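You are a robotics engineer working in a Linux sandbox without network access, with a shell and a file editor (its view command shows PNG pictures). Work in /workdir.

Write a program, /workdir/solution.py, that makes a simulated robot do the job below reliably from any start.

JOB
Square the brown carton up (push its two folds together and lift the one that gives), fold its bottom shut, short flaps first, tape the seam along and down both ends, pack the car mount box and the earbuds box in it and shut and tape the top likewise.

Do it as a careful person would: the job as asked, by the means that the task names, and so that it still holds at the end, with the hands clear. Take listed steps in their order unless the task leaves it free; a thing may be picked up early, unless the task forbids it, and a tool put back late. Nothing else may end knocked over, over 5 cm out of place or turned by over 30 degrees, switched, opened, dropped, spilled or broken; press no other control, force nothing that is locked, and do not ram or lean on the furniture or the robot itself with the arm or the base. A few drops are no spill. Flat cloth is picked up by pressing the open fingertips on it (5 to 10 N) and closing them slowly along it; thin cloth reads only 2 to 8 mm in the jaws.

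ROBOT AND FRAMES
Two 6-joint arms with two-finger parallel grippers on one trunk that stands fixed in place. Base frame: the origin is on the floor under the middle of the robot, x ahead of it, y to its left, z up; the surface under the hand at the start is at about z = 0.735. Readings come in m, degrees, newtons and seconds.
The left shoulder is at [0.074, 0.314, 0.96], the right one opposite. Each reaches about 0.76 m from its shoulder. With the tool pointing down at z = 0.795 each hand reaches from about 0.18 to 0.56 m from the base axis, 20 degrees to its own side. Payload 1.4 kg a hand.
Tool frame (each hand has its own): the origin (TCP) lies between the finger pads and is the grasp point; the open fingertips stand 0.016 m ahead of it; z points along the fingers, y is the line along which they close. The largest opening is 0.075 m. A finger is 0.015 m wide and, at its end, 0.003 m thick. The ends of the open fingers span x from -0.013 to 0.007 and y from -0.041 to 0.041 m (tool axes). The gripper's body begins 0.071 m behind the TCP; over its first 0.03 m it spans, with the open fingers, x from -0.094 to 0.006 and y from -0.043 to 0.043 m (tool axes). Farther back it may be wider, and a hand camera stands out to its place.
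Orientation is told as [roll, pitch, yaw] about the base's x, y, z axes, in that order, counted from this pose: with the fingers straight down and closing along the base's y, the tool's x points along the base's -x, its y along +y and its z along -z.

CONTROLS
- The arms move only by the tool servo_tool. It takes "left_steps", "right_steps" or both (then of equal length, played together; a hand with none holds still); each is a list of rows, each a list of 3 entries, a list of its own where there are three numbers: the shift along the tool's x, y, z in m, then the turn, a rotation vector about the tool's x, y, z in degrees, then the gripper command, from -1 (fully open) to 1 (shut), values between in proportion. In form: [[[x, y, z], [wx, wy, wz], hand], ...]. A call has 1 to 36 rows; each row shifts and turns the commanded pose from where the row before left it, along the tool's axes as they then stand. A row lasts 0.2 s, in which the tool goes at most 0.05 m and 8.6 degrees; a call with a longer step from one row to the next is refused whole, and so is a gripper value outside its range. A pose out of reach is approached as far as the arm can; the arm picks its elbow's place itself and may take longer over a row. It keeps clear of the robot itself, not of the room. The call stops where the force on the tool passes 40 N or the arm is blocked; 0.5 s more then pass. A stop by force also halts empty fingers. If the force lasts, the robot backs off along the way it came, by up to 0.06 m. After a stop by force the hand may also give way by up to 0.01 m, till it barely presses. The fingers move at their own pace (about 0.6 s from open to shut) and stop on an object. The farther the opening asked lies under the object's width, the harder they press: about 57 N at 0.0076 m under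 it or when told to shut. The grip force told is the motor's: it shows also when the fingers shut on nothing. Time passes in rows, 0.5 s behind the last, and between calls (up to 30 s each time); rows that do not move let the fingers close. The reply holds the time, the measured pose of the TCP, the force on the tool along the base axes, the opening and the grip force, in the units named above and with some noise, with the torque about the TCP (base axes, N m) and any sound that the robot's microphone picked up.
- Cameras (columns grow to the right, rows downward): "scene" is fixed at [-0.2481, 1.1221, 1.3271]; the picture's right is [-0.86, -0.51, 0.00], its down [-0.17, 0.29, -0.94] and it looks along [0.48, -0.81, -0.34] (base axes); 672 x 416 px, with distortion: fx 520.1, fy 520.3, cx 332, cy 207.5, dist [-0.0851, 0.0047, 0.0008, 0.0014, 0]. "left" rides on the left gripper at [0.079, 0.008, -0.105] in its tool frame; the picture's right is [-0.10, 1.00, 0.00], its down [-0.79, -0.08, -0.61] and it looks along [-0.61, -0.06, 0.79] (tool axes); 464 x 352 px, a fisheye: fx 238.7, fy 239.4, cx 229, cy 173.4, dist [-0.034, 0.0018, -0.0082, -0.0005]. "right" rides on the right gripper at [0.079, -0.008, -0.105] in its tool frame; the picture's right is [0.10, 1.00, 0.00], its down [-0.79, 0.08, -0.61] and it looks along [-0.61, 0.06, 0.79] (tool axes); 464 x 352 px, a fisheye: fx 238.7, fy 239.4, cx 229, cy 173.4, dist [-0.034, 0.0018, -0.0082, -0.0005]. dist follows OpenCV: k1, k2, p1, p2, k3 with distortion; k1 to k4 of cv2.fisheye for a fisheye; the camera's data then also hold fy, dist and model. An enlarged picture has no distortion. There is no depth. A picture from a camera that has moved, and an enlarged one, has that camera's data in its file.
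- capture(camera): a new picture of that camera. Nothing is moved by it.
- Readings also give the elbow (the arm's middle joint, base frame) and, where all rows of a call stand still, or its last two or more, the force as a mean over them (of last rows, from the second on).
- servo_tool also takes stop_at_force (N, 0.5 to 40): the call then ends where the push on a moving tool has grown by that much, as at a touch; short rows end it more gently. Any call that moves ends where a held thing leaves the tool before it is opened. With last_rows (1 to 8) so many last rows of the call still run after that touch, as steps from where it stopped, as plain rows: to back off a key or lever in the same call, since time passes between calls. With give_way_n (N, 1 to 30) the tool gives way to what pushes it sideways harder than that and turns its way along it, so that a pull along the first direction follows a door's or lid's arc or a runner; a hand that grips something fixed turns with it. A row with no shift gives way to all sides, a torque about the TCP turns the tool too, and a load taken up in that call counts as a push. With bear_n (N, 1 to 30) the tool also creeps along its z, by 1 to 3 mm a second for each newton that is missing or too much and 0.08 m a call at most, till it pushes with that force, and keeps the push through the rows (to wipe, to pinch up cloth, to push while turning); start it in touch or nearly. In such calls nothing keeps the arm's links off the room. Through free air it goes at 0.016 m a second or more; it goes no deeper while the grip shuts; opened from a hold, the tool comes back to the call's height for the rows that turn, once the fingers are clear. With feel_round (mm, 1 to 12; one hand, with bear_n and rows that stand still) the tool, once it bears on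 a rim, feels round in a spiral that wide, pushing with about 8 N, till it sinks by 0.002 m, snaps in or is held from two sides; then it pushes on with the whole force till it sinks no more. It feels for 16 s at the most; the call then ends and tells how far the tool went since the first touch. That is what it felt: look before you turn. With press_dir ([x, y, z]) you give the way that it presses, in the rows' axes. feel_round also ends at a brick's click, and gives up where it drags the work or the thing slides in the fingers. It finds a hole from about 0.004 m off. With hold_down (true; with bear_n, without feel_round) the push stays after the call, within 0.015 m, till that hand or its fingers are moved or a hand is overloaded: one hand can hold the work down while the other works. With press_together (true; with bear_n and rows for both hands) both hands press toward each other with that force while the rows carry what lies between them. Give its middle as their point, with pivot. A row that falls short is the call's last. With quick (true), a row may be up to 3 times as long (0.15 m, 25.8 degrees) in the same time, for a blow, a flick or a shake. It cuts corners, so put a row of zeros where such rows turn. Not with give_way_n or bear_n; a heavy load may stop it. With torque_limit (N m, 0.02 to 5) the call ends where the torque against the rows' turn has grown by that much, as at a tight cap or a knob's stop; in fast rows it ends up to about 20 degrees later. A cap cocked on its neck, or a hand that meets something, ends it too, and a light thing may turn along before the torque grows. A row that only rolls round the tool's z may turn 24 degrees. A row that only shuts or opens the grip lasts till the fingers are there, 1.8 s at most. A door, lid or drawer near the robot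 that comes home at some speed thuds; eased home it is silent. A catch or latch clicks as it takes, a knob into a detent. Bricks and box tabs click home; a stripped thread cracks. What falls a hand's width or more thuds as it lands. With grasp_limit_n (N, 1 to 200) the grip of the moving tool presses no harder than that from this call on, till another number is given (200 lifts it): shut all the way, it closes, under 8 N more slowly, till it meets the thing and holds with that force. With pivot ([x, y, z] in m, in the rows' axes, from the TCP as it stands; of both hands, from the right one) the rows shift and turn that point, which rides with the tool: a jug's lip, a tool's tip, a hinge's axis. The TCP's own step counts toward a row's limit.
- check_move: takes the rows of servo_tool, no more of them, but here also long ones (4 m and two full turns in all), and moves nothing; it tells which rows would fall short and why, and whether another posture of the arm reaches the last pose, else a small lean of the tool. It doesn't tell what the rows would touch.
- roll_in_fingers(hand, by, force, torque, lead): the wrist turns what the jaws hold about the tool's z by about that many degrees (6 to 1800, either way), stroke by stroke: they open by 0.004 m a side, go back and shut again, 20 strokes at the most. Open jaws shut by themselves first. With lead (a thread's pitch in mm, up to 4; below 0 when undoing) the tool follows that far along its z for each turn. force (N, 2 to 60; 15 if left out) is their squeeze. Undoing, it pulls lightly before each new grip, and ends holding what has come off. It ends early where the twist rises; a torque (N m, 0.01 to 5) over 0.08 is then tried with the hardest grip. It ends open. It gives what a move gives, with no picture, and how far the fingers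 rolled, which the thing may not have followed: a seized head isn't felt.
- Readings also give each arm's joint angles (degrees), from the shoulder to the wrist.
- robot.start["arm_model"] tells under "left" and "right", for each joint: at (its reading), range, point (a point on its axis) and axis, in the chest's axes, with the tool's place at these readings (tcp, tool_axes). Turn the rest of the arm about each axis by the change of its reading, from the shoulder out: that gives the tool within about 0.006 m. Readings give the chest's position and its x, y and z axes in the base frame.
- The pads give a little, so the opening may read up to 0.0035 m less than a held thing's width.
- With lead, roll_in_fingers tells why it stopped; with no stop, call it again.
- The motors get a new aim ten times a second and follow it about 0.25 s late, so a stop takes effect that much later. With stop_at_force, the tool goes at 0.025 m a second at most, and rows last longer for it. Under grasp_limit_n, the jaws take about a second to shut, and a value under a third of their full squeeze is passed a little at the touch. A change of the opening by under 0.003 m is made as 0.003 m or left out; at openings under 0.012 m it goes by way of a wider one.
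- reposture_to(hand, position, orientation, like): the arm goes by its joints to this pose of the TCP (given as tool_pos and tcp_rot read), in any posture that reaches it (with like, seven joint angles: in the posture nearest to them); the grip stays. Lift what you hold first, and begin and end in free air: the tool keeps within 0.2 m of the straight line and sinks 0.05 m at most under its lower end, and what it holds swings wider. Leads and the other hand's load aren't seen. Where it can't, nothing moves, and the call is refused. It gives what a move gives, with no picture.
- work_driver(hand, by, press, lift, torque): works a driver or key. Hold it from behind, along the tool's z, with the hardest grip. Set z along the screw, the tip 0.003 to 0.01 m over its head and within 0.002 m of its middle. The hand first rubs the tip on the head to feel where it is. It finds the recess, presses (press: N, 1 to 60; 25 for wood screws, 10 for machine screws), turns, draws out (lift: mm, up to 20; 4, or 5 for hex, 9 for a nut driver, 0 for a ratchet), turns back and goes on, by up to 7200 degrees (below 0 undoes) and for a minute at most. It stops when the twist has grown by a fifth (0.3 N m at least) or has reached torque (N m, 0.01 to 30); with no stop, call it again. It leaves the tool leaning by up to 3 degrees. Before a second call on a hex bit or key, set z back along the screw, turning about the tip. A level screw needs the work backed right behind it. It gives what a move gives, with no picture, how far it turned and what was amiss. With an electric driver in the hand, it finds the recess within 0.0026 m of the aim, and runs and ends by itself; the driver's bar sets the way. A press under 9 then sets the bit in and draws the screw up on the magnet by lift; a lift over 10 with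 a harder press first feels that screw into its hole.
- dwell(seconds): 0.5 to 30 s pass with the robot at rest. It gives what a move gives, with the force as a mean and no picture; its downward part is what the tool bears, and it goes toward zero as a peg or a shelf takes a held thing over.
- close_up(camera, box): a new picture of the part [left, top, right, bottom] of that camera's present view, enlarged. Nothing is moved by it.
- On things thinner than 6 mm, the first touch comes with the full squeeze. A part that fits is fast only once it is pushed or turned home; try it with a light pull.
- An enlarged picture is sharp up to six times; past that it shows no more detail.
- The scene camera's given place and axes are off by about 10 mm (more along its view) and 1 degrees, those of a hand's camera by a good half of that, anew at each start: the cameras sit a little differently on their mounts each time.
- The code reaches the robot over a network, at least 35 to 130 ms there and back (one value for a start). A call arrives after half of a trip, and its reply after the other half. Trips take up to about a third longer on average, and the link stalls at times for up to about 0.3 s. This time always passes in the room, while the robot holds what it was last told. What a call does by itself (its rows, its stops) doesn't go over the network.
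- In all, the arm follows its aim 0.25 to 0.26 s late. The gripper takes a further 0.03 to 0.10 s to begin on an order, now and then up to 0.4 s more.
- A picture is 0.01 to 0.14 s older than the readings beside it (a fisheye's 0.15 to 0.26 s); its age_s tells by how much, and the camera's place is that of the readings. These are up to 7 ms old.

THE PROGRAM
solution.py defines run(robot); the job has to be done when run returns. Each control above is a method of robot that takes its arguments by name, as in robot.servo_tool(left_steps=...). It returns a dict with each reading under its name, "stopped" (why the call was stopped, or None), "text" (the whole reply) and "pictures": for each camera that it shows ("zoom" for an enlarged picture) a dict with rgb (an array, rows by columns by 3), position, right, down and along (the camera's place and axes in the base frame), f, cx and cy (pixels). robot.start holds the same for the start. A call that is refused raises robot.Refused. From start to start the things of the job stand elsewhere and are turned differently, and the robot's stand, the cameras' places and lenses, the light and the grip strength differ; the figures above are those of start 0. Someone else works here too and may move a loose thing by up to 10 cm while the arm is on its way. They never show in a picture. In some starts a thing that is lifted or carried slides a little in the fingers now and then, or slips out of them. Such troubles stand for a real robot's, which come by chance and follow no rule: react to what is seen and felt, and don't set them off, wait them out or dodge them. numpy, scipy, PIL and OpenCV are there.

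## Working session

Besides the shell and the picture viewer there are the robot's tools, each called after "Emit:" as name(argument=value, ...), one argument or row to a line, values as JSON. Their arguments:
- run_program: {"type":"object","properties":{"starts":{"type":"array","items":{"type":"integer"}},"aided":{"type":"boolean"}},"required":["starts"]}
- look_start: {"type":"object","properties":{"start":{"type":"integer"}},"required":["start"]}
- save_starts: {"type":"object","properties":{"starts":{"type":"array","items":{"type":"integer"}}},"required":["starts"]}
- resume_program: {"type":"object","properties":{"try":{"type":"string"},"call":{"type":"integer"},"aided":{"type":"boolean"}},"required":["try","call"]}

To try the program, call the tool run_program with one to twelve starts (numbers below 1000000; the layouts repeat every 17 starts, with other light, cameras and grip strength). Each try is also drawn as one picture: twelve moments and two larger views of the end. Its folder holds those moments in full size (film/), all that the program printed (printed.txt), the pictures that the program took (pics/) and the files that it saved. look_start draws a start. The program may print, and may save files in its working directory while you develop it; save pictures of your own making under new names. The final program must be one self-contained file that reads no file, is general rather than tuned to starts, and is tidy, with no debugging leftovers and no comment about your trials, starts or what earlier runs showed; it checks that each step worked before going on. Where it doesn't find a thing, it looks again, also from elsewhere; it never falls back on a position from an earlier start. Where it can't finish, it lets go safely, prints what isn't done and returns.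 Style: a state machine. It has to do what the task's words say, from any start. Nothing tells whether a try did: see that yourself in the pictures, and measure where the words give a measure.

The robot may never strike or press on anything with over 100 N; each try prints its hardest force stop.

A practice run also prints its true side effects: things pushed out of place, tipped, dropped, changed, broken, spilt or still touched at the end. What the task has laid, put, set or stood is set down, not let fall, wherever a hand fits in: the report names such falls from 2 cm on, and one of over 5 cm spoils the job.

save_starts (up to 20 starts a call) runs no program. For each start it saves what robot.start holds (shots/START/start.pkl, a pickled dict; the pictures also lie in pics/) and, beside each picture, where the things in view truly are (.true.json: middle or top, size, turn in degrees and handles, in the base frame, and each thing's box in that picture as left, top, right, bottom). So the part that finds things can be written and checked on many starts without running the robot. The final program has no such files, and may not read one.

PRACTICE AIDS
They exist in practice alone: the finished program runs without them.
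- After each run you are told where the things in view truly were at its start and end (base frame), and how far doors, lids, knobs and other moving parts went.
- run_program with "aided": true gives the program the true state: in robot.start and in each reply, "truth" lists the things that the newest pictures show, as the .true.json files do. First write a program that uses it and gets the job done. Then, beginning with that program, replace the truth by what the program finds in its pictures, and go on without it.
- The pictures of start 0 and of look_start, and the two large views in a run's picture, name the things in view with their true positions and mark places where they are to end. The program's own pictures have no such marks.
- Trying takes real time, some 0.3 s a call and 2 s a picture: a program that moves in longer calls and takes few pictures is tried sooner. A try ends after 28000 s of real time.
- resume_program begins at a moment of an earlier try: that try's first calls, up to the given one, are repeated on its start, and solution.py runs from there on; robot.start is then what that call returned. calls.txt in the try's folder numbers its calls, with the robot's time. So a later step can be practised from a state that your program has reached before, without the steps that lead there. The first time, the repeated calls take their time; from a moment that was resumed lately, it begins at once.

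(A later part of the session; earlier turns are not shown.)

```bash
cd /workdir; ls; wc -l p/*.py; cat mk.sh; cat p/10_arm.py
```

```text
__pycache__
brief.sh
mk.sh
mock
mont.py
p
p_082
p_089
p_090
p_093
pics
runs
shots
show.sh
solution.py
split.sh
src
st.sh
start0
tr.sh
trc.sh
v
   77 p/00_base.py
  280 p/10_arm.py
  345 p/20_see.py
  179 p/30_eyes.py
   49 p/35_carton.py
  878 p/40_job.py
   91 p/dev.py
 1899 total
#!/bin/bash
# [HALT=0] [X=src/eN.py] mk.sh STOP [run prefix:call ...]   (STOP: state name, "name,2" or none)
cd /workdir; cat p/[0-9]*.py p/dev.py > solution.py
python3 - "$@" >> solution.py <<'P'
import sys,glob,pickle,base64,os,zlib
st=sys.argv[1]; print('STOP =',repr((st.split(',')[0],int(st.split(',')[1])) if ',' in st else st)); print('HALT =',os.environ.get('HALT','1'))
L=[]
for a in sys.argv[2:]:
    r,c=a.split(':'); S=[s for f in glob.glob(f'/workdir/runs/{r}*/states.pkl') for s in pickle.load(open(f,'rb')) if s['call']==int(c)]
    assert S,a; L+=S[-1:]; print(a,S[-1]['state'],S[-1]['time'],file=sys.stderr)
print('import zlib; STATES = pickle.loads(zlib.decompress(base64.b64decode(%r)))'%base64.b64encode(zlib.compress(pickle.dumps(L))))
P
cat $X src/r.py >> solution.py; python3 -m py_compile solution.py


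# ---------------------------------------------------------------- the arms

JOINT_LOW, JOINT_HIGH = vec(-148, -88, 24, -88, 2, -118), vec(173, 118, 175, 88, 178, 118)
STIFFNESS = vec(80, 80, 80, 10, 10, 10)          # N m / rad
DEAD_BAND = vec(.25, .55, .6, .55, .53, .4)     # degrees of command that friction swallows
LOAD_FRICTION = 0.05                             # and this share of the load's deflection
DROOP = vec(0, .28, .05, -.1, 0, 0)
TIP, WRIST = vec(0, 0, .016), vec(-.044, 0, -.1663)
OPEN, SHUT = -1.0, 1.0
HAND = vec((-.094, -.068, -.06), (-.094, .068, -.06), (.006, -.043, -.07), (.006, .043, -.07),
           (.103, -.022, -.1), (.103, .022, -.1), (.103, 0, -.132), (-.075, 0, -.2), (-.013, 0, -.2))

# A place for the point `at` of the tool, which pushes on the world with `push` when it is there.
Goal = namedtuple('Goal', 'p R grip push at', defaults=(None, ZERO, TIP))


def raised(goal, height):
    return goal._replace(p=goal.p + UP * height, push=ZERO)


def backed(goal, distance):
    """The goal drawn back along the fingers."""
    return goal._replace(p=goal.p - goal.R[:, 2] * distance, push=ZERO)


def in_turn(*stages):
    """Each arm's route through stages that hold a goal for each arm."""
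    return {arm: [stage[arm] for stage in stages] for arm in stages[0]}


class Trouble(Exception):
    """A step did not come out as it should."""


def gap(width):
    """The gripper command for an opening."""
    return float(np.clip(1 - 2 * width / .075, OPEN, SHUT))


class Arm:
    """One soft arm. It plans in true joint angles and adds what load, push and friction take."""

    def __init__(self, name, reply):
        self.name = name
        self.side = 1.0 if name == 'left' else -1.0
        self.shoulder = vec(.06, .3 * self.side, .96)
        self.offset = np.zeros(6)       # true joint angles less those read
        self.shift = ZERO               # the shoulder's true place less the one told
        self.wall = -np.inf             # its y
        self.lag = np.zeros(6)
        self.weight, self.weight_at = 0.0, ZERO
        self.grip = OPEN
        self.read(reply)
        self.resync()

    def chain(self, q):
        """The TCP's pose, and a point on each joint's axis and that axis."""
        links = ((-self.side * UP, 0, vec(.02, 0, 0)), (Y, 0, vec(0, 0, .264)),
                 (Y, -90, vec(.245, 0, .06)), (Y, -90, vec(0, 0, -.074)),
                 (self.side * X, -90, ZERO), (self.side * UP, 0, WRIST))
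        p, R, points, axes = self.shoulder + self.shift, np.eye(3), [], []
        for angle, (axis, zero, link) in zip(q, links):
            points.append(p)
            axes.append(R @ axis)
            R = R @ turn(axis * (angle + zero))
            p = p + R @ link
        return p, R @ TOOL_DOWN, np.array(points), np.array(axes)

    def fk(self, q):
        return self.chain(q)[:2]

    def ik(self, p, R):
        """Joint angles for a pose of the TCP, and the degrees left to the nearest limit."""
        wrist = p + R @ WRIST - self.shoulder - self.shift
        azimuth = atan2(wrist[1], wrist[0])
        local = turn(-UP * azimuth) @ R
        pitch = atan2(-local[0, 2], -local[2, 2])
        roll = np.degrees(np.arcsin(np.clip(local[1, 2], -1, 1)))
        rest = (turn(Y * pitch) @ turn(X * roll)).T @ local @ TOOL_DOWN
        out, up = np.hypot(*wrist[:2]) - .02 + .074 * sin(pitch), wrist[2] + .074 * cos(pitch)
        upper, fore = .264, np.hypot(.245, .06)
        stretch = (out ** 2 + up ** 2 - upper ** 2 - fore ** 2) / (2 * upper * fore)
        bend = np.degrees(np.arccos(np.clip(stretch, -1, 1)))
        q2 = atan2(out, up) - atan2(fore * sin(bend), upper + fore * cos(bend))
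        q3 = bend + atan2(.06, .245)
        q = vec(-self.side * azimuth, q2, q3, wrap(pitch + 180 - q2 - q3), 90 + self.side * roll,
                self.side * atan2(rest[1, 0], rest[0, 0]))
        elbow = bend - 12 if stretch < 1 else -12 - 100 * (stretch - 1)
        return q, min((q - JOINT_LOW).min(), (JOINT_HIGH - q).min(), elbow)

    def joints(self, goal):
        q, margin = self.ik(goal.p - goal.R @ goal.at, goal.R)
        if margin < -14:
            raise Trouble(f'the {self.name} hand does not reach {goal.p.round(2)}')
        return q

    def ease(self, *goals):
        """Degrees left to the joints' limits at the worst of the goals; less near the robot's stand
        and near the wall on its right."""
        margins = []
        for goal in goals:
            p = goal.p - goal.R @ goal.at
            x, _, z = np.maximum(p + HAND @ goal.R.T - (.15, 0, .87), 0).T
            to_wall = (p + goal.R @ WRIST)[1] - .09 - self.wall
            margins += [self.ik(p, goal.R)[1], np.hypot(x, z).min() * 600 - 10, to_wall * 600]
        return min(margins)

    def posture(self, q, grip=None):
        return Goal(*self.fk(np.array(q, float)), grip, at=ZERO)

    def pointing(self, p, grip=SHUT, push=ZERO, at=TIP):
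        """A goal for a fingertip, with the hand leaning as it comes naturally so far from the shoulder."""
        x, y, _ = p - self.shoulder
        return Goal(p, rpy(0, -np.clip((np.hypot(x, y) - .26) * 135, 10, 43 + 100 * np.clip(p[2] - .75, 0, .07)), atan2(y, x)), grip, push, at)

    def above(self, goal, height):
        """The goal raised as nearly so high as the arm can, with the hand tilted if need be."""
        return max((raised(goal, height * share)._replace(R=turn(-Y * tilt) @ goal.R)
                    for share in (1, .6, .3) for tilt in (0, 12, 24)), key=lambda high: min(self.ease(high), 0))

    def against(self, rim, out, force=0, depth=.025):
        """A goal for the shut fingers to push on a wall from outside, `depth` below this point of its rim."""
        x, y, z = rim - self.shoulder
        R = rpy(0, -max(20, 25 + (np.hypot(x, y) - .5) * 210 + z * 100), atan2(y, x))
        overhang = depth * max(0, out @ R[:, 2] / -R[2, 2])
        return Goal(rim + out * (.004 + overhang) - UP * depth, R, SHUT, -out * force)

    def deflection(self, q, force, at):
        """Degrees by which each joint's command must lead for the point `at` to exert a force."""
        p, R, points, axes = self.chain(q)
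        return np.degrees(np.cross(axes, p + R @ at - points) @ force / STIFFNESS)

    def told_joints(self, p, R):
        """The joint readings that go with a pose as the robot tells it."""
        return self.ik(p + self.shift, R)[0]

    def calibrate(self, offset, shift):
        self.q = self.q + offset - self.offset
        self.offset, self.shift = offset, shift

    def read(self, reply):
        self.read_pose = np.array(reply[self.name + '_tool_pos']), rpy(*reply[self.name + '_tcp_rot'])
        self.read_joints = self.told_joints(*self.read_pose)
        self.opening = reply[self.name + '_opening']
        self.force = np.array(reply[self.name + '_wrist_force'])

    def pose(self, at=TIP):
        """Where the point `at` of the tool has got to, and the tool's axes."""
        p, R = self.fk(self.read_joints + self.offset)
        return p + R @ at, R

    def resync(self):
        """After a stop the robot's commanded pose is the measured one."""
        self.command = self.read_pose
        self.q = self.read_joints + self.offset
        self.lead = np.zeros(6)

    def row(self, q, lead, grip):
        """The servo row to the joint angles q, with `lead` more for a push."""
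        self.lag = np.clip(self.lag + (q + lead - self.q - self.lead) / .4, -1, 1)
        self.q, self.lead, self.grip = q, lead, grip
        bent = lead + self.deflection(q, UP * self.weight, self.weight_at)
        aim = q - self.offset - DROOP + bent
        band = DEAD_BAND + LOAD_FRICTION * abs(bent)
        band[1] += .9 * max(0, sin(q[1]))
        aim += self.lag * band
        p, R = self.fk(np.clip(aim, JOINT_LOW + 1.5, JOINT_HIGH - 1.5))
        p0, R0 = self.command
        shift, spin = R0.T @ (p - self.shift - p0), rotvec(R0.T @ R)
        share = 1 / max(1, norm(shift) / .049, norm(spin) / 8.4)
        self.command = p0 + R0 @ shift * share, R0 @ turn(spin * share)
        return [(shift * share).tolist(), (spin * share).tolist(), float(grip)]

    def leg(self, q0, goal, shares, by_joints):
        """Joint angles along a straight line to the goal, in space or in the joints."""
        if by_joints:
            q1 = self.joints(goal)
            return [q0 + (q1 - q0) * s for s in shares]
        p, R = self.fk(q0)
        p, spin = p + R @ goal.at, rotvec(R.T @ goal.R)
        return [self.joints(goal._replace(p=p + (goal.p - p) * s, R=R @ turn(spin * s)))
                for s in shares]

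    def duration(self, q0, lead0, goal, by_joints, speed):
        """Rows that a leg takes at a speed in m/s."""
        poses = [self.fk(q) for q in self.leg(q0, goal, np.linspace(0, 1, 5), by_joints)]
        far = sum(norm(b[0] + b[1] @ goal.at - a[0] - a[1] @ goal.at) for a, b in zip(poses, poses[1:]))
        tcp = sum(norm(b[0] - a[0]) for a, b in zip(poses, poses[1:]))
        spin = sum(norm(rotvec(a[1].T @ b[1])) for a, b in zip(poses, poses[1:]))
        lead = self.deflection(self.joints(goal), goal.push, goal.at)
        return int(np.ceil(max(1, far / speed / .2, tcp / .04, spin / min(7.5, 3 + speed * 40),
                               abs(lead - lead0).max() / 3.5)))


class Body:
    """Both arms, moved together through lists of goals."""

    def __init__(self, robot):
        self.robot = robot
        self.left, self.right = self.arms = Arm('left', robot.start), Arm('right', robot.start)
        self.time, self.sounds = 0.0, ''

    def note(self, reply):
        self.time = reply.get('time_s', self.time)
        self.sounds += str(reply.get('heard', ''))
        for arm in self.arms:
            if arm.name + '_tool_pos' in reply:
                arm.read(reply)
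        return reply

    def play(self, plans, **options):
        """Runs each arm's list of (joints, lead, grip) points."""
        for first in range(0, len(next(iter(plans.values()))), 36):
            rows = {arm.name + '_steps': [arm.row(*point) for point in plan[first:first + 36]]
                    for arm, plan in plans.items()}
            reply = self.note(self.robot.servo_tool(**rows, **options))
            if reply['stopped']:
                for arm in self.arms:
                    arm.resync()
                raise Trouble(reply['stopped'])
            short = [arm for arm in plans if f'\n{arm.name} hand' in '\n' + reply['text']]
            for arm in short:
                arm.resync()
                self.anchor(arm)
            if short:
                raise Trouble('a pose was out of reach')

    def anchor(self, arm):
        """Makes the robot's commanded pose the one that is on record here."""
        p, R = arm.command
        self.note(self.robot.reposture_to(hand=arm.name, position=p.tolist(), orientation=angles(R).tolist(),
                                          like=np.insert(arm.told_joints(p, R), 2, 0).tolist()))

    def move(self, routes, speed=.15, by_joints=False, **options):
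        """routes: for each arm a goal or a list of them; the arms pass their goals in step."""
        routes = {arm: [route] if isinstance(route, Goal) else route for arm, route in routes.items()}
        plans = {arm: [(arm.q, arm.lead, arm.grip)] for arm in routes}
        for k in range(max(map(len, routes.values()))):
            goals = {arm: route[min(k, len(route) - 1)] for arm, route in routes.items()}
            count = max(arm.duration(*plans[arm][-1][:2], goal, by_joints, speed)
                        for arm, goal in goals.items())
            shares = np.arange(1, count + 1) / count
            for arm, goal in goals.items():
                q0, lead0, grip = plans[arm][-1]
                path = arm.leg(q0, goal, shares, by_joints)
                lead = arm.deflection(path[-1], goal.push, goal.at)
                grip = grip if goal.grip is None else goal.grip
                plans[arm] += [(q, lead0 + (lead - lead0) * s, grip) for q, s in zip(path, shares)]
        self.play({arm: plan[1:] for arm, plan in plans.items()}, **options)

    def fly(self, routes):
        self.move(routes, .25, by_joints=True)

    def reach(self, routes, speed=.15):
        """A move in which nothing should be in the way."""
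        self.move(routes, speed)
        for arm in routes:
            p, R = arm.fk(arm.q)
            if norm(arm.pose()[0] - p - R @ TIP) > .016:
                raise Trouble(f'the {arm.name} hand is held up')

    def insist(self, stages, speed):
        """Goes through stages of goals, and at each pushes harder, level, where the hands fall short."""
        extra = {arm: ZERO for arm in stages[0]}
        for goals in stages:
            for _ in range(3):
                self.move({arm: goal._replace(push=goal.push + extra[arm]) for arm, goal in goals.items()}, speed)
                misses = {arm: level(goal.p - arm.pose(goal.at)[0]) for arm, goal in goals.items()}
                misses = {arm: miss * (miss @ goals[arm].push >= 0) for arm, miss in misses.items()}
                extra = {arm: np.clip(extra[arm] + 150 * miss, -6, 6) for arm, miss in misses.items()}
                if max(map(norm, misses.values())) < .008:
                    break

    def grip(self, arm, grip, rows=4, **options):
        self.play({arm: [(arm.q, arm.lead, grip)] * rows}, **options)

    def wait(self, seconds):
        self.note(self.robot.dwell(seconds=seconds))
```

```bash
cd /workdir; sed -n 1,490p p/40_job.py
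```

```text
# ---------------------------------------------------------------- the job

REST = (0, 5, 100, 70, 90, 0)
SURVEY = (((0, 5, 100, 70, 90, 0), (12, 15, 95, 39, 66, -70)),
          ((-15, -5, 141, 24, 53, -23), (37, -1, 106, 53, 109, 30)),
          ((2, 18, 93, 53, 44, -29), (7, -7, 141, 15, 52, -26)),
          ((14, 39, 50, 71, 45, 58), (-3, -7, 127, 62, 55, -91)),
          ((26, -5, 131, 22, 74, 22), (-10, 35, 89, 69, 49, 17)),
          ((35, -12, 123, 43, 61, -47), (0, 5, 100, 70, 90, 0)))
NEAR, FAR = (.12, .12, 40), (.2, .26, 90)       # how far from its last place a thing is looked for
MIDDLE = vec(.425, 0, -90)      # where the standing carton is worked on
CAMERA = vec(.079, 0, -.105)
GUN = 'tape gun'
GUN_REST = vec(.39, -.44, 55)       # here the right hand can take the gun either way round
ROLLER, ROLLER_RADIUS = vec(.2235, -.034, 0), .012
WIDTHS = {GUN: .023, 'car mount box': .054, 'earbuds box': .054}      # as the jaws read them
GRIP_DEPTH = .026
# For packing: how far behind its middle a box is gripped, the hand's pitch, and the box's offset in the carton.
PACKING = {'car mount box': (.03, 6, -.008), 'earbuds box': (.02, 0, -.01)}

# The pose of a held thing's own axes in the tool's, and where and how it shows in the hand's camera.
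Held = namedtuple('Held', 'name at axes mask pattern')


def alike(seen, place, distance, angle):
    """Whether a thing was seen, and so near to this place (x, y, yaw)."""
    return seen is not None and norm((seen - place)[:2]) < distance and abs(wrap(seen[2] - place[2])) < angle


class Job:
    """The state machine. Each state does one step, checks it, and names the state to come."""

    def __init__(self, robot):
        self.body = Body(robot)
        self.eyes = Eyes(self.body)
        self.left, self.right = self.arms = self.body.arms
        self.board = self.bench = self.carton = self.gun_home = None
        self.places = {}        # (x, y, yaw) of the boxes and the gun
        self.held = {arm: None for arm in self.arms}
        self.packed, self.ends_taped = [], 0

    # ------------------------------------------------------------ looking

    def viewpoint(self, arm, target, azimuth, slope):
        """The pose with the camera on the target that looks most nearly this way and is easy to reach."""
        for swing, dip, distance in itertools.product((0, 15, -15, -30), (0, -8, 8, -16), (.38, .33, .44)):
            way = heading(-arm.side * (azimuth + swing)) * cos(slope + dip) - UP * sin(slope + dip)
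            view = Goal(target - way * distance, rpy(0, slope + dip - 72, atan2(way[1], way[0])), OPEN, at=CAMERA)
            if arm.ease(view) > 8 and view.p[1] * arm.side > .15:
                return view
        return arm.posture(REST, OPEN)

    def look(self, target, azimuth, slope=48, arms=None):
        arms = arms or self.arms
        self.body.fly({arm: self.viewpoint(arm, target, azimuth, slope) for arm in arms})
        self.views = [self.eyes.take(arm) for arm in arms]

    def find_carton(self, *stances, arms=None):
        """Looks for the carton as it was last known, or as one of the stances given; first near
        its place, then from other sides and all over the table."""
        stances, best = stances or [self.carton], (0, None)
        for azimuth, spans in ((60, NEAR), (80, NEAR), (40, FAR), (70, FAR)):
            self.look(stances[0].centre + UP * .02, azimuth, arms=arms)
            best = max(best, self.match(stances, spans), key=lambda found: found[0])
            if best[0] > .55:
                self.carton = best[1]
                return self.carton
        raise Trouble('the carton is not seen as it should stand')

    def match(self, stances, spans):
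        """The share of the edges shown for the stance that suits the last views best, and that stance."""
        found = []
        for stance in stances:
            x, quality = self.eyes.locate(self.views, lambda *x: Carton(*x, *stance[4:]).blocks(), stance[:4],
                                          [.01 if stance.shear < 5 else 8], spans)
            found.append((quality, Carton(*x, *stance[4:])))
            if quality > .8:
                break
        return max(found, key=lambda match: match[0])

    def on_carton(self, middle, spans):
        """What the last views show of a patch, given from the carton's top toward the left, away and up."""
        carton = self.carton
        points = carton.top + grid(middle, spans, [.005] * 3) @ vec(carton.left, carton.away, UP)
        return visible(self.views, points, carton.blocks())

    def taped(self, along, up, spans):
        """Whether a patch in line with the seam is redder than the card beside it."""
        strip, *bare = (self.on_carton((along, across, up), spans) @ (2, 1, 0) for across in (0, -.05, .05))
        bare = np.concatenate(bare)
        return len(strip) > 0 and len(bare) > 0 and np.mean(strip > np.median(bare) + .035) > .85

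    def strip_shows(self):
        """Whether tape is seen down the right end and along the seam to beyond its middle."""
        seam = self.taped(-.04, CARD, (.06, .01, 0))
        for azimuth in (85, 70, 50):
            self.look(self.carton.top, azimuth, 34, [self.right])
            seam = seam or self.taped(-.04, CARD, (.06, .01, 0))
            if seam and self.taped(-HALF_LENGTH - .002, -.022, (0, .01, .01)):
                return True
        return False

    def holds(self, name):
        """Looks down into the open carton: whether the box's colour shows there, lighter than the card."""
        carton, arm, box = self.carton, self.left, BOXES[name]
        self.rest(self.right)
        self.body.fly({arm: Goal(level(carton.top + carton.left * .02) + UP * .96, carton.leaning(arm, 0, 20), OPEN)})
        points = grid(UP * (self.load_top() + box.size[2]), (.1, .07, 0), [.004] * 3) @ vec(carton.left, carton.away, UP)
        features, trusted = self.eyes.take(arm).look_at(level(carton.top) + points[None])
        light = features[..., 2] > np.median(features[..., 2][trusted])
        return (likeness(features, box.colour) * light * trusted).sum() * .004 ** 2 > .05 * box.size[:2].prod()

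    def load_top(self):
        return BOARD_TOP + CARD + sum(BOXES[name].size[2] for name in self.packed)

    def floor(self, points):
        """The height of the board or the table under each point; nan off the table."""
        x, y, _ = ((np.atleast_2d(points) - vec(*self.board[:2], 0)) @ turn(UP * self.board[2])).T
        table = np.where((abs(x - .15) < .41) & (abs(y) < .58), BOARD_TOP - .006, np.nan)
        return np.where((abs(x) < .23) & (abs(y) < .49), BOARD_TOP, table)

    def origin(self, name, place):
        """The middle of a box's foot, or of the gun's handle."""
        floor = np.nan_to_num(self.floor(vec(*place[:2], 0))[0], nan=BOARD_TOP)
        return vec(*place[:2], BOARD_TOP + .029 if name == GUN else floor)

    def spot(self, name, views, guess, spans):
        """The place of a box or the gun in these views, or None."""
        height = self.origin(name, guess)[2]
        if name in BOXES:
            place, quality = self.eyes.locate_box(views, BOXES[name], height, guess, spans)
            if spans is NEAR:       # it has most likely stayed where it was
                stayed, match = find_print(views[0], BOXES[name], grid(guess, (.012, .012, 12), (.004, .004, 6)), height)
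                place, quality = (stayed, 1) if match > max(.42, quality - .2) else (place, quality)
        else:
            place, quality = self.eyes.locate(views, lambda x, y, yaw, z: gun_blocks(vec(x, y, z), turn(UP * yaw)),
                                              (*guess, height), [.008], spans)
        return vec(*place[:2], wrap(place[2])) if quality > .48 else None

    def search(self, arm, name):
        """Looks for a box or the gun all over this arm's side of the table."""
        views = []
        for q in (REST, (-35, 0, 110, 55, 90, 0), (35, 0, 110, 55, 90, 0), (0, -15, 130, 25, 90, 0)):
            self.body.fly({arm: arm.posture(q, OPEN)})
            views.append(self.eyes.take(arm))
            place = self.spot(name, views, (.42, .3 * arm.side, 0), (.26, .4, 175))
            if place is not None:
                return place
        raise Trouble(f'the {name} is not found')

    # ------------------------------------------------------------ picking and placing

    def approach(self, arm, name, holds, aside):
        """Comes down over a thing, this far aside, and looks at it on the way. Gives the easiest
        of holds(place), or None if the thing is not where it was."""
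        def easiest():
            now = arm.pose()[1]
            return max(holds(self.places[name]), key=lambda goal: arm.ease(goal, backed(goal, .11))
                       + 6 * (norm(rotvec(goal.R @ now.T)) < 45))

        if self.places[name] is None:
            self.places[name] = self.search(arm, name)
        for height in (.11, .07, .038):
            place, hold = self.places[name], easiest()
            self.body.move({arm: backed(hold._replace(p=hold.p + hold.R[:, 0] * aside), height)}, .25, height == .11)
            seen = self.places[name] = self.spot(name, [self.eyes.take(arm)], place, NEAR)
            if not alike(seen, place, .018, 12):
                self.body.move({arm: backed(hold, .11)})
                return None
        return easiest()

    def pick(self, arm, name, holds):
        hold = next(filter(None, (self.approach(arm, name, holds, aside) for aside in (0, 0, .02, -.02))), None)
        if hold is None:
            raise Trouble(f'the {name} does not stay where it is seen')
        self.body.reach({arm: [backed(hold, .032), hold]}, .06)
        self.body.grip(arm, SHUT, 6, grasp_limit_n=200 if name == GUN else 30)
        if abs(arm.opening - WIDTHS[name]) > .007:
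            self.body.grip(arm, OPEN, grasp_limit_n=200)
            self.body.move({arm: backed(hold, .11)})
            raise Trouble(f'the {name} was missed')
        (p, R), place = arm.pose(ZERO), self.places[name]
        way = heading(place[2])
        axes = frame(UP - R[:, 1] * R[2, 1], x=way - R[:, 1] * (R[:, 1] @ way))
        origin, view = self.origin(name, place), self.eyes.take(arm)
        mask = view.covered(gun_blocks(origin, axes) if name == GUN else box_blocks(BOXES[name], origin, axes))
        self.held[arm] = Held(name, R.T @ (origin - p) * vec(1, 0, 1), R.T @ axes, mask, view.pattern(mask))
        self.weigh(arm)

    def check_hold(self, arm):
        """Looks whether what is held still sits in the fingers as it was taken."""
        held = self.held[arm]
        if self.eyes.take(arm).pattern(held.mask) @ held.pattern < .2:
            raise Trouble(f'the {held.name} has slid in the fingers')

    def weigh(self, arm):
        held = self.held[arm]
        arm.weight = 0
        if held:
            arm.weight, centre = (4.1, vec(.12, .01, 0)) if held.name == GUN else (BOXES[held.name].weight, ZERO)
            arm.weight_at = held.at + held.axes @ centre

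    def carried(self, arm, p, axes, push=ZERO, at=ZERO):
        """The goal that brings the point `at` of the held thing to p, and its axes to `axes`."""
        held = self.held[arm]
        return Goal(p, axes @ held.axes.T, SHUT, push, held.at + held.axes @ at)

    def resting(self, arm, place):
        return self.carried(arm, self.origin(self.held[arm].name, place), turn(UP * place[2]))

    def let_go(self, arm, goal):
        """Lowers what is held the last bit, till it stands, and opens the hand."""
        self.body.move({arm: raised(goal, .02)}, .1)
        self.body.move({arm: goal}, .04)
        self.places[self.held[arm].name] = self.held[arm] = None
        self.weigh(arm)
        self.body.move({arm: goal._replace(push=-UP)}, .04)
        self.body.grip(arm, OPEN, grasp_limit_n=200)

    def put(self, arm, place):
        """Sets down what is held, and looks whether it stands where it should."""
        name, goal = self.held[arm].name, self.resting(arm, place)
        self.body.move({arm: backed(goal, .07)}, .15)
        self.let_go(arm, goal)
        self.body.move({arm: backed(goal, .11)._replace(grip=OPEN)})
        seen = self.places[name] = self.spot(name, [self.eyes.take(arm)], place, NEAR)
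        if not alike(seen, place, .028, 18):
            raise Trouble(f'the {name} is not where it was put')

    def shift(self, arm, place):
        """Moves what was just picked to another place on the table."""
        p, R = arm.pose()
        self.body.move({arm: [Goal(p + UP * .02, R), backed(Goal(p + UP * .02, R), .06)]})
        self.put(arm, place)

    def box_holds(self, name, place, back, pitch):
        p = self.origin(name, place) + UP * (BOXES[name].size[2] - GRIP_DEPTH)
        return [Goal(p - heading(yaw) * back, rpy(0, pitch, yaw), OPEN) for yaw in (place[2], place[2] + 180)]

    def gun_holds(self, place, nose, leans):
        """Grips of the handle with the gun's nose toward the tool's x (1) or away from it (-1)."""
        axes = turn(UP * place[2])
        p = self.origin(GUN, place) + axes @ vec(.03, 0, 0)
        return [Goal(p, axes @ np.diag([nose, -nose, -1]) @ turn(Y * lean * nose), OPEN, at=ZERO) for lean in leans]

    def pick_gun(self, nose, leans):
        self.pick(self.right, GUN, lambda place: self.gun_holds(place, nose, leans))

    def rest(self, *arms):
        self.body.fly({arm: arm.posture(REST) for arm in arms})

    # ------------------------------------------------------------ states: making room

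    def survey(self):
        views = []
        for pair in SURVEY:
            self.body.fly({arm: arm.posture(q, OPEN) for arm, q in zip(self.arms, pair)})
            views += [self.eyes.take(arm) for arm in self.arms]
        flat, self.board, quality = self.eyes.calibrate(views)
        if quality < .5:
            raise Trouble('the flat carton and the board are not seen clearly')
        self.carton = Carton(*flat, 2.0, False, UNFOLDED, UNFOLDED)
        self.right.wall = self.board[1] - .6
        self.bench = vec(.435, np.clip(self.board[1], -.135, -.085) + .11, 0)
        for name in BOXES:
            self.places[name] = self.spot(name, views[0::2], (.42, .17, 0), (.25, .3, 175))
        self.places[GUN] = self.spot(GUN, views[1::2], (.38, -.56, 10), (.2, .27, 60))
        return 'make_room'

    def outline(self, name, place, margin):
        corners = grid(ZERO, np.r_[BOXES[name].size[:2] / 2 + margin, 0], np.r_[BOXES[name].size[:2] / 2 + margin, 1])
        return moved(corners, np.array([place]))[0]

    def in_the_way(self, name, place, margin=0):
        x, y, _ = (self.outline(name, place, margin) - self.bench).T
        return ((abs(x) < .16) & (y < .2)).any()

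    def box_ease(self, name, place, back, pitch):
        return max(self.left.ease(hold, backed(hold, .11)) for hold in self.box_holds(name, place, back, pitch))

    def packable(self, name, place):
        return self.box_ease(name, place, *PACKING[name][:2])

    def parking_place(self, name):
        """The nearest level, free place out of the way from which a box can be packed, and the hand's
        pitch for taking it there."""
        now = self.places[name]
        pitches = {pitch: self.box_ease(name, now, 0, pitch) for pitch in (15, 0, -12, -24, -36)}
        wanted = min(8, max(pitches.values()))
        places = sorted(grid((.4, .27, 15), (.2, .21, 75), (.02, .01, 30)), key=lambda place: norm((place - now)[:2]))
        for (apart, margin), place in itertools.product(((.125, 8), (.1, 5)), places):
            if (np.ptp(self.floor(self.outline(name, place, .008))) == 0 and not self.in_the_way(name, place, .01)
                    and all(norm((place - self.places[other])[:2]) > apart for other in {*BOXES} - {name, *self.packed})
                    and self.packable(name, place) > margin):
                ease, pitch = max((min(ease, self.box_ease(name, place, 0, pitch)), pitch) for pitch, ease in pitches.items())
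                if ease >= wanted:
                    return place, pitch
        raise Trouble(f'there is no room for the {name}')

    def park(self, name):
        """Moves a box aside if it would be hit, or could not be taken as packing needs."""
        arm = self.left
        if self.in_the_way(name, self.places[name], -.02 * bool(self.ends_taped)) or self.packable(name, self.places[name]) < 4:
            place, pitch = self.parking_place(name)
            self.pick(arm, name, lambda place: self.box_holds(name, place, 0, pitch))
            self.shift(arm, max((place, place + (0, 0, 180)), key=lambda way: arm.ease(self.resting(arm, way))))

    def make_room(self):
        names = [name for name in BOXES if name not in self.packed]
        for name in names:
            if self.places[name] is None:
                self.places[name] = self.search(self.left, name)
        for name in names:
            self.park(name)
        return 'pack' if self.ends_taped else 'place_flat'

    def slide(self, step, handle, height):
        """Two fingertips press on the carton, `handle` to either side of its middle, and slide it
        by a step (x, y, yaw)."""
        carton = self.carton
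        middle = level(carton.centre) + UP * height

        def spot(arm, share):
            return middle + vec(*step[:2], 0) * share + turn(UP * step[2] * share) @ handle * arm.side

        def finger(arm, share, force=0, drag=0):
            ahead = unit(spot(arm, share + .01) - spot(arm, share))
            return arm.pointing(spot(arm, share), push=ahead * drag - UP * force)

        self.body.fly({arm: raised(finger(arm, 0), .06) for arm in self.arms})
        self.body.move({arm: [finger(arm, 0), finger(arm, 0, 5)] for arm in self.arms}, .1)
        self.body.move({arm: [finger(arm, share, 5, 3.6) for share in np.linspace(0, 1, 7)] for arm in self.arms}, .07)
        self.body.insist([{arm: finger(arm, 1, 5, 3.6) for arm in self.arms}], .04)
        self.body.move({arm: [finger(arm, 1, force) for force in (5, 3.5, 2, 1, 0)] + [raised(finger(arm, 1), .06)]
                        for arm in self.arms})
        self.carton = Carton(*(step + carton[:3]), *carton[3:])

    def place_flat(self):
        """Slides the flat carton to where both hands reach it well."""
        for _ in range(7):
            flat = self.find_carton()
            step = vec(self.bench[0], self.bench[1] - .11, -90) - flat[:3]
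            if (abs(step) < (.018, .02, 7)).all():
                return 'square'
            if abs(step[2]) > 20:       # its corners swing wide, and must stay clear of what is behind the board
                step[0] = min(step[0], self.board[0] + .025 - flat.x)
            step *= min(1, 45 / (abs(step[2]) + 1), .15 / norm(step[:2]))
            way = heading(90 - step[2] / 2)
            self.slide(step, way / max(abs(way @ flat.left) / .165, abs(way @ flat.away) / .1, 1 / .145), BOARD_TOP + .012)
        raise Trouble('the flat carton does not slide into place')

    # ------------------------------------------------------------ states: squaring up

    def square(self):
        """Pushes the two folds together and lifts the right one, till the walls lean the other way.
        They only give when pushed at the height of their hinges. With the hands resting on the
        board, the fingers' lean and gap put a tip just there."""
        carton, left, right = self.carton, self.left, self.right
        u, yaw = carton.left, carton.yaw + 90

        def finger(arm, p, push=ZERO, lean=40):
            return Goal(p, rpy(-lean, 0, yaw), SHUT, push) if arm is left else Goal(p, rpy(35, 0, yaw), gap(.01), push)

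        def diagonal(shear):
            """From the left fold to the right one."""
            return UP * WIDTH * sin(shear) - u * (LENGTH + WIDTH * cos(shear))

        def squeeze(reach, force, lean=40):
            push = unit(reach) * force
            return {left: finger(left, stop, level(push) * .8 - UP * 3, lean), right: finger(right, stop + reach, -push)}

        def span():
            return norm(left.pose()[0] - right.pose()[0])

        first = diagonal(carton.shear)
        beside = {arm: level(carton.centre - (first / 2 - u * off) * arm.side) + UP * BOARD_TOP
                  for arm, off in ((left, .018), (right, .026))}
        self.body.fly({arm: finger(arm, p + UP * (.075 + first[2])) for arm, p in beside.items()})
        self.body.move({arm: finger(arm, p + UP * .02) for arm, p in beside.items()})
        self.body.move({arm: finger(arm, p - UP * .002, -UP * 3) for arm, p in beside.items()}, .03)
        stop, start = left.pose()[0] - UP * .002, right.pose()[0] + UP * max(0, first[2] - .016)
        self.body.move({left: finger(left, stop, -u * 2 - UP * 3),
                        right: [finger(right, start + UP * .002), finger(right, start + UP * .002 + u * .04, u)]}, .04)
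        start = vec(*right.pose()[0][:2], start[2])
        self.body.move({right: [finger(right, start, u * force - UP * 3 * (first[2] < .016)) for force in (1, 4)]}, .04)
        stop, shut = vec(*left.pose()[0][:2], stop[2]), span()
        for force in (6, 7.5, 9, 11, 13, 15.5, 18, 21):
            tilt = max(min(force * 2.5 - 9, 15), atan2(first[2], -first @ u))
            self.body.move(squeeze((UP * sin(tilt) - u * cos(tilt)) * shut, force), .05)
            if span() < shut - .012 - force * .0006:
                break
        else:
            self.body.move(in_turn(*[squeeze(unit(first) * shut, force) for force in (7, 0)]), .05)
            raise Trouble('the carton does not open')
        self.body.move(in_turn(*[squeeze(diagonal(shear), force, lean) for shear, force, lean in (
            (50, 9, 40), (70, 7, 40), (90, 6, 44), (105, 5, 51), (120, 5, 58)) if shear > carton.shear + 15]), .07)
        self.body.wait(10)
        self.body.move(in_turn(squeeze(diagonal(100), 2, 58), squeeze(diagonal(80) * 1.07, 0, 58)), .08)
        self.body.move({left: Goal(stop + u * .08 + UP * .14, rpy(-40, -10, yaw)),
                        right: finger(right, stop + diagonal(75) + UP * .09)})
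        x, y, _ = stop - u * .005 + diagonal(70) / 2
        self.carton = carton._replace(x=x, y=y, shear=70)
        return 'ease_creases'

    def ease_creases(self):
        """Leans the walls far over for a while, so that they spring back to square."""
        carton = self.find_carton(*[self.carton._replace(shear=shear) for shear in (80, 65, 50)])
        u, arm = carton.left, self.right
        floor = carton.centre - WIDTH / 2 * (UP * sin(carton.shear) - u * cos(carton.shear))

        def finger(angle, force, lift=0):
            p = floor - u * (.03 + WIDTH * cos(angle)) + UP * (WIDTH * sin(angle) + CARD + lift)
            return Goal(p, rpy(15, -12, carton.yaw + 90), SHUT, -UP * force)

        self.body.fly({self.left: self.left.posture(REST), arm: finger(carton.shear, 0, .05)})
        self.body.move({arm: [finger(carton.shear, 0), finger(carton.shear, 4), finger(100, 4.5),
                              finger(117, 4.5), finger(137, 6)]}, .06)
        self.body.wait(15)
        self.body.move({arm: [finger(115, 1.5), finger(100, 0), finger(90, 0, .015)]}, .04)
        self.body.move({arm: finger(90, 0, .07)})
        x, y, _ = floor
        carton = self.find_carton(*[carton._replace(x=x, y=y, shear=shear) for shear in (90, 75, 55)])
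        if carton.shear < 85:
            raise Trouble('the carton does not stay square')
        return 'tip_up'

    def tip_up(self):
        """Pinches the upper flap on the robot's side and stands the carton on its other end."""
        carton, arm = self.carton, self.right
        shut = carton.near == FOLDED
        depth, hang, foot, aside = ((HEIGHT / 2 + CARD, 60, self.bench[0] - .06, .005) if shut else
                                    (HEIGHT / 2 + FLAP, 50, self.bench[0] - .09, self.bench[1] - .035))

        def pinch(tilt, edge, bend, lift, grip, swing=40, short=0):
            """`edge` is where the lower edge of the other end stands."""
            axes = turn(UP * (carton.yaw + 90) * (1 - tilt / 90)) @ turn(Y * tilt)
            centre = vec(edge, carton.y if tilt < 46 else aside - short * (not shut), BOARD_TOP + lift) + turn(Y * tilt) @ vec(-depth, 0, .078)
            way, normal = axes @ vec(-cos(bend), 0, -sin(bend)), axes @ vec(-sin(bend), 0, cos(bend))
            return Goal(centre + axes @ vec(-.051, 0, .0765) + way * .048,
                        frame(-way * cos(swing) + axes[:, 1] * sin(swing), y=-normal), grip, at=ZERO)

        edge = carton.x + depth
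        hold = pinch(0, edge, -22, -.004, OPEN, 30)
        behind = hold._replace(p=hold.p - hold.R[:, 2] * .06)
        self.body.fly({self.left: self.left.posture(REST), arm: raised(behind, .05)})
        self.body.move({arm: raised(behind, -.02)})
        self.body.move({arm: [raised(hold, -.012), hold]}, .075)
        self.body.grip(arm, SHUT, 5)
        self.body.move({arm: [pinch(20, edge - .025, -18, -.005, SHUT), pinch(45, foot + .08, -15, .004, SHUT),
                              pinch(hang, foot, -15, .006, SHUT, short=.02), pinch(hang, foot, -15, -.018, SHUT, short=.02),
                              pinch(72, foot, -5, -.016, SHUT)]}, .07)
        self.body.grip(arm, .45, 3)
        upright = pinch(92, foot, 12, -.005, .45)
        self.body.move({arm: [pinch(82, foot, 5, -.005, .45), upright]}, .05)
        self.body.grip(arm, OPEN, 3)
        self.body.move({arm: upright._replace(p=upright.p - upright.R[:, 2] * .08 + UP * .01, grip=OPEN)})
        standing = Carton(self.bench[0], aside + .025, -90, 94, True, UNFOLDED, carton.near)
        if not self.find_carton(standing, carton).standing:
            raise Trouble('the carton did not come to stand')
        return 'pack' if shut else 'true_up'

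    def true_up(self):
        """In standing up, the carton goes out of square. The left hand pinches the near flap while
        the right one pushes the right end till it is square again."""
        carton, left, right = self.aligned(), self.left, self.right

        def side(shear):
            """From the near wall to the far one."""
            return WIDTH * (carton.left * cos(shear) + carton.away * sin(shear))

        def finger(shear, off, force=0):
            p = near - carton.left * (HALF_LENGTH + off) + side(shear) * .78 + UP * .05
            return Goal(p, carton.leaning(right, 35, 20), SHUT, carton.left * force)

        near = carton.top - side(carton.shear) / 2
        pinch = Goal(near + carton.left * .025 + UP * .052, carton.leaning(left, 30), OPEN, at=ZERO)
        clear = {left: backed(pinch, .065), right: raised(finger(carton.shear, .035), .05)}
        self.body.fly(clear)
        self.body.reach({left: pinch, right: finger(carton.shear, .03)})
        self.body.grip(left, SHUT, 5)
        self.body.move({right: [finger(carton.shear, .004), finger(87, .004, 1.5), finger(carton.shear, .03)]}, .04)
        self.body.grip(left, OPEN)
        self.body.move(clear)
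        if self.find_carton(carton._replace(shear=89)).shear > 94:
            raise Trouble('the standing carton does not stay square')
        return 'fold_short_flaps'

    # ------------------------------------------------------------ states: shutting an opening
```

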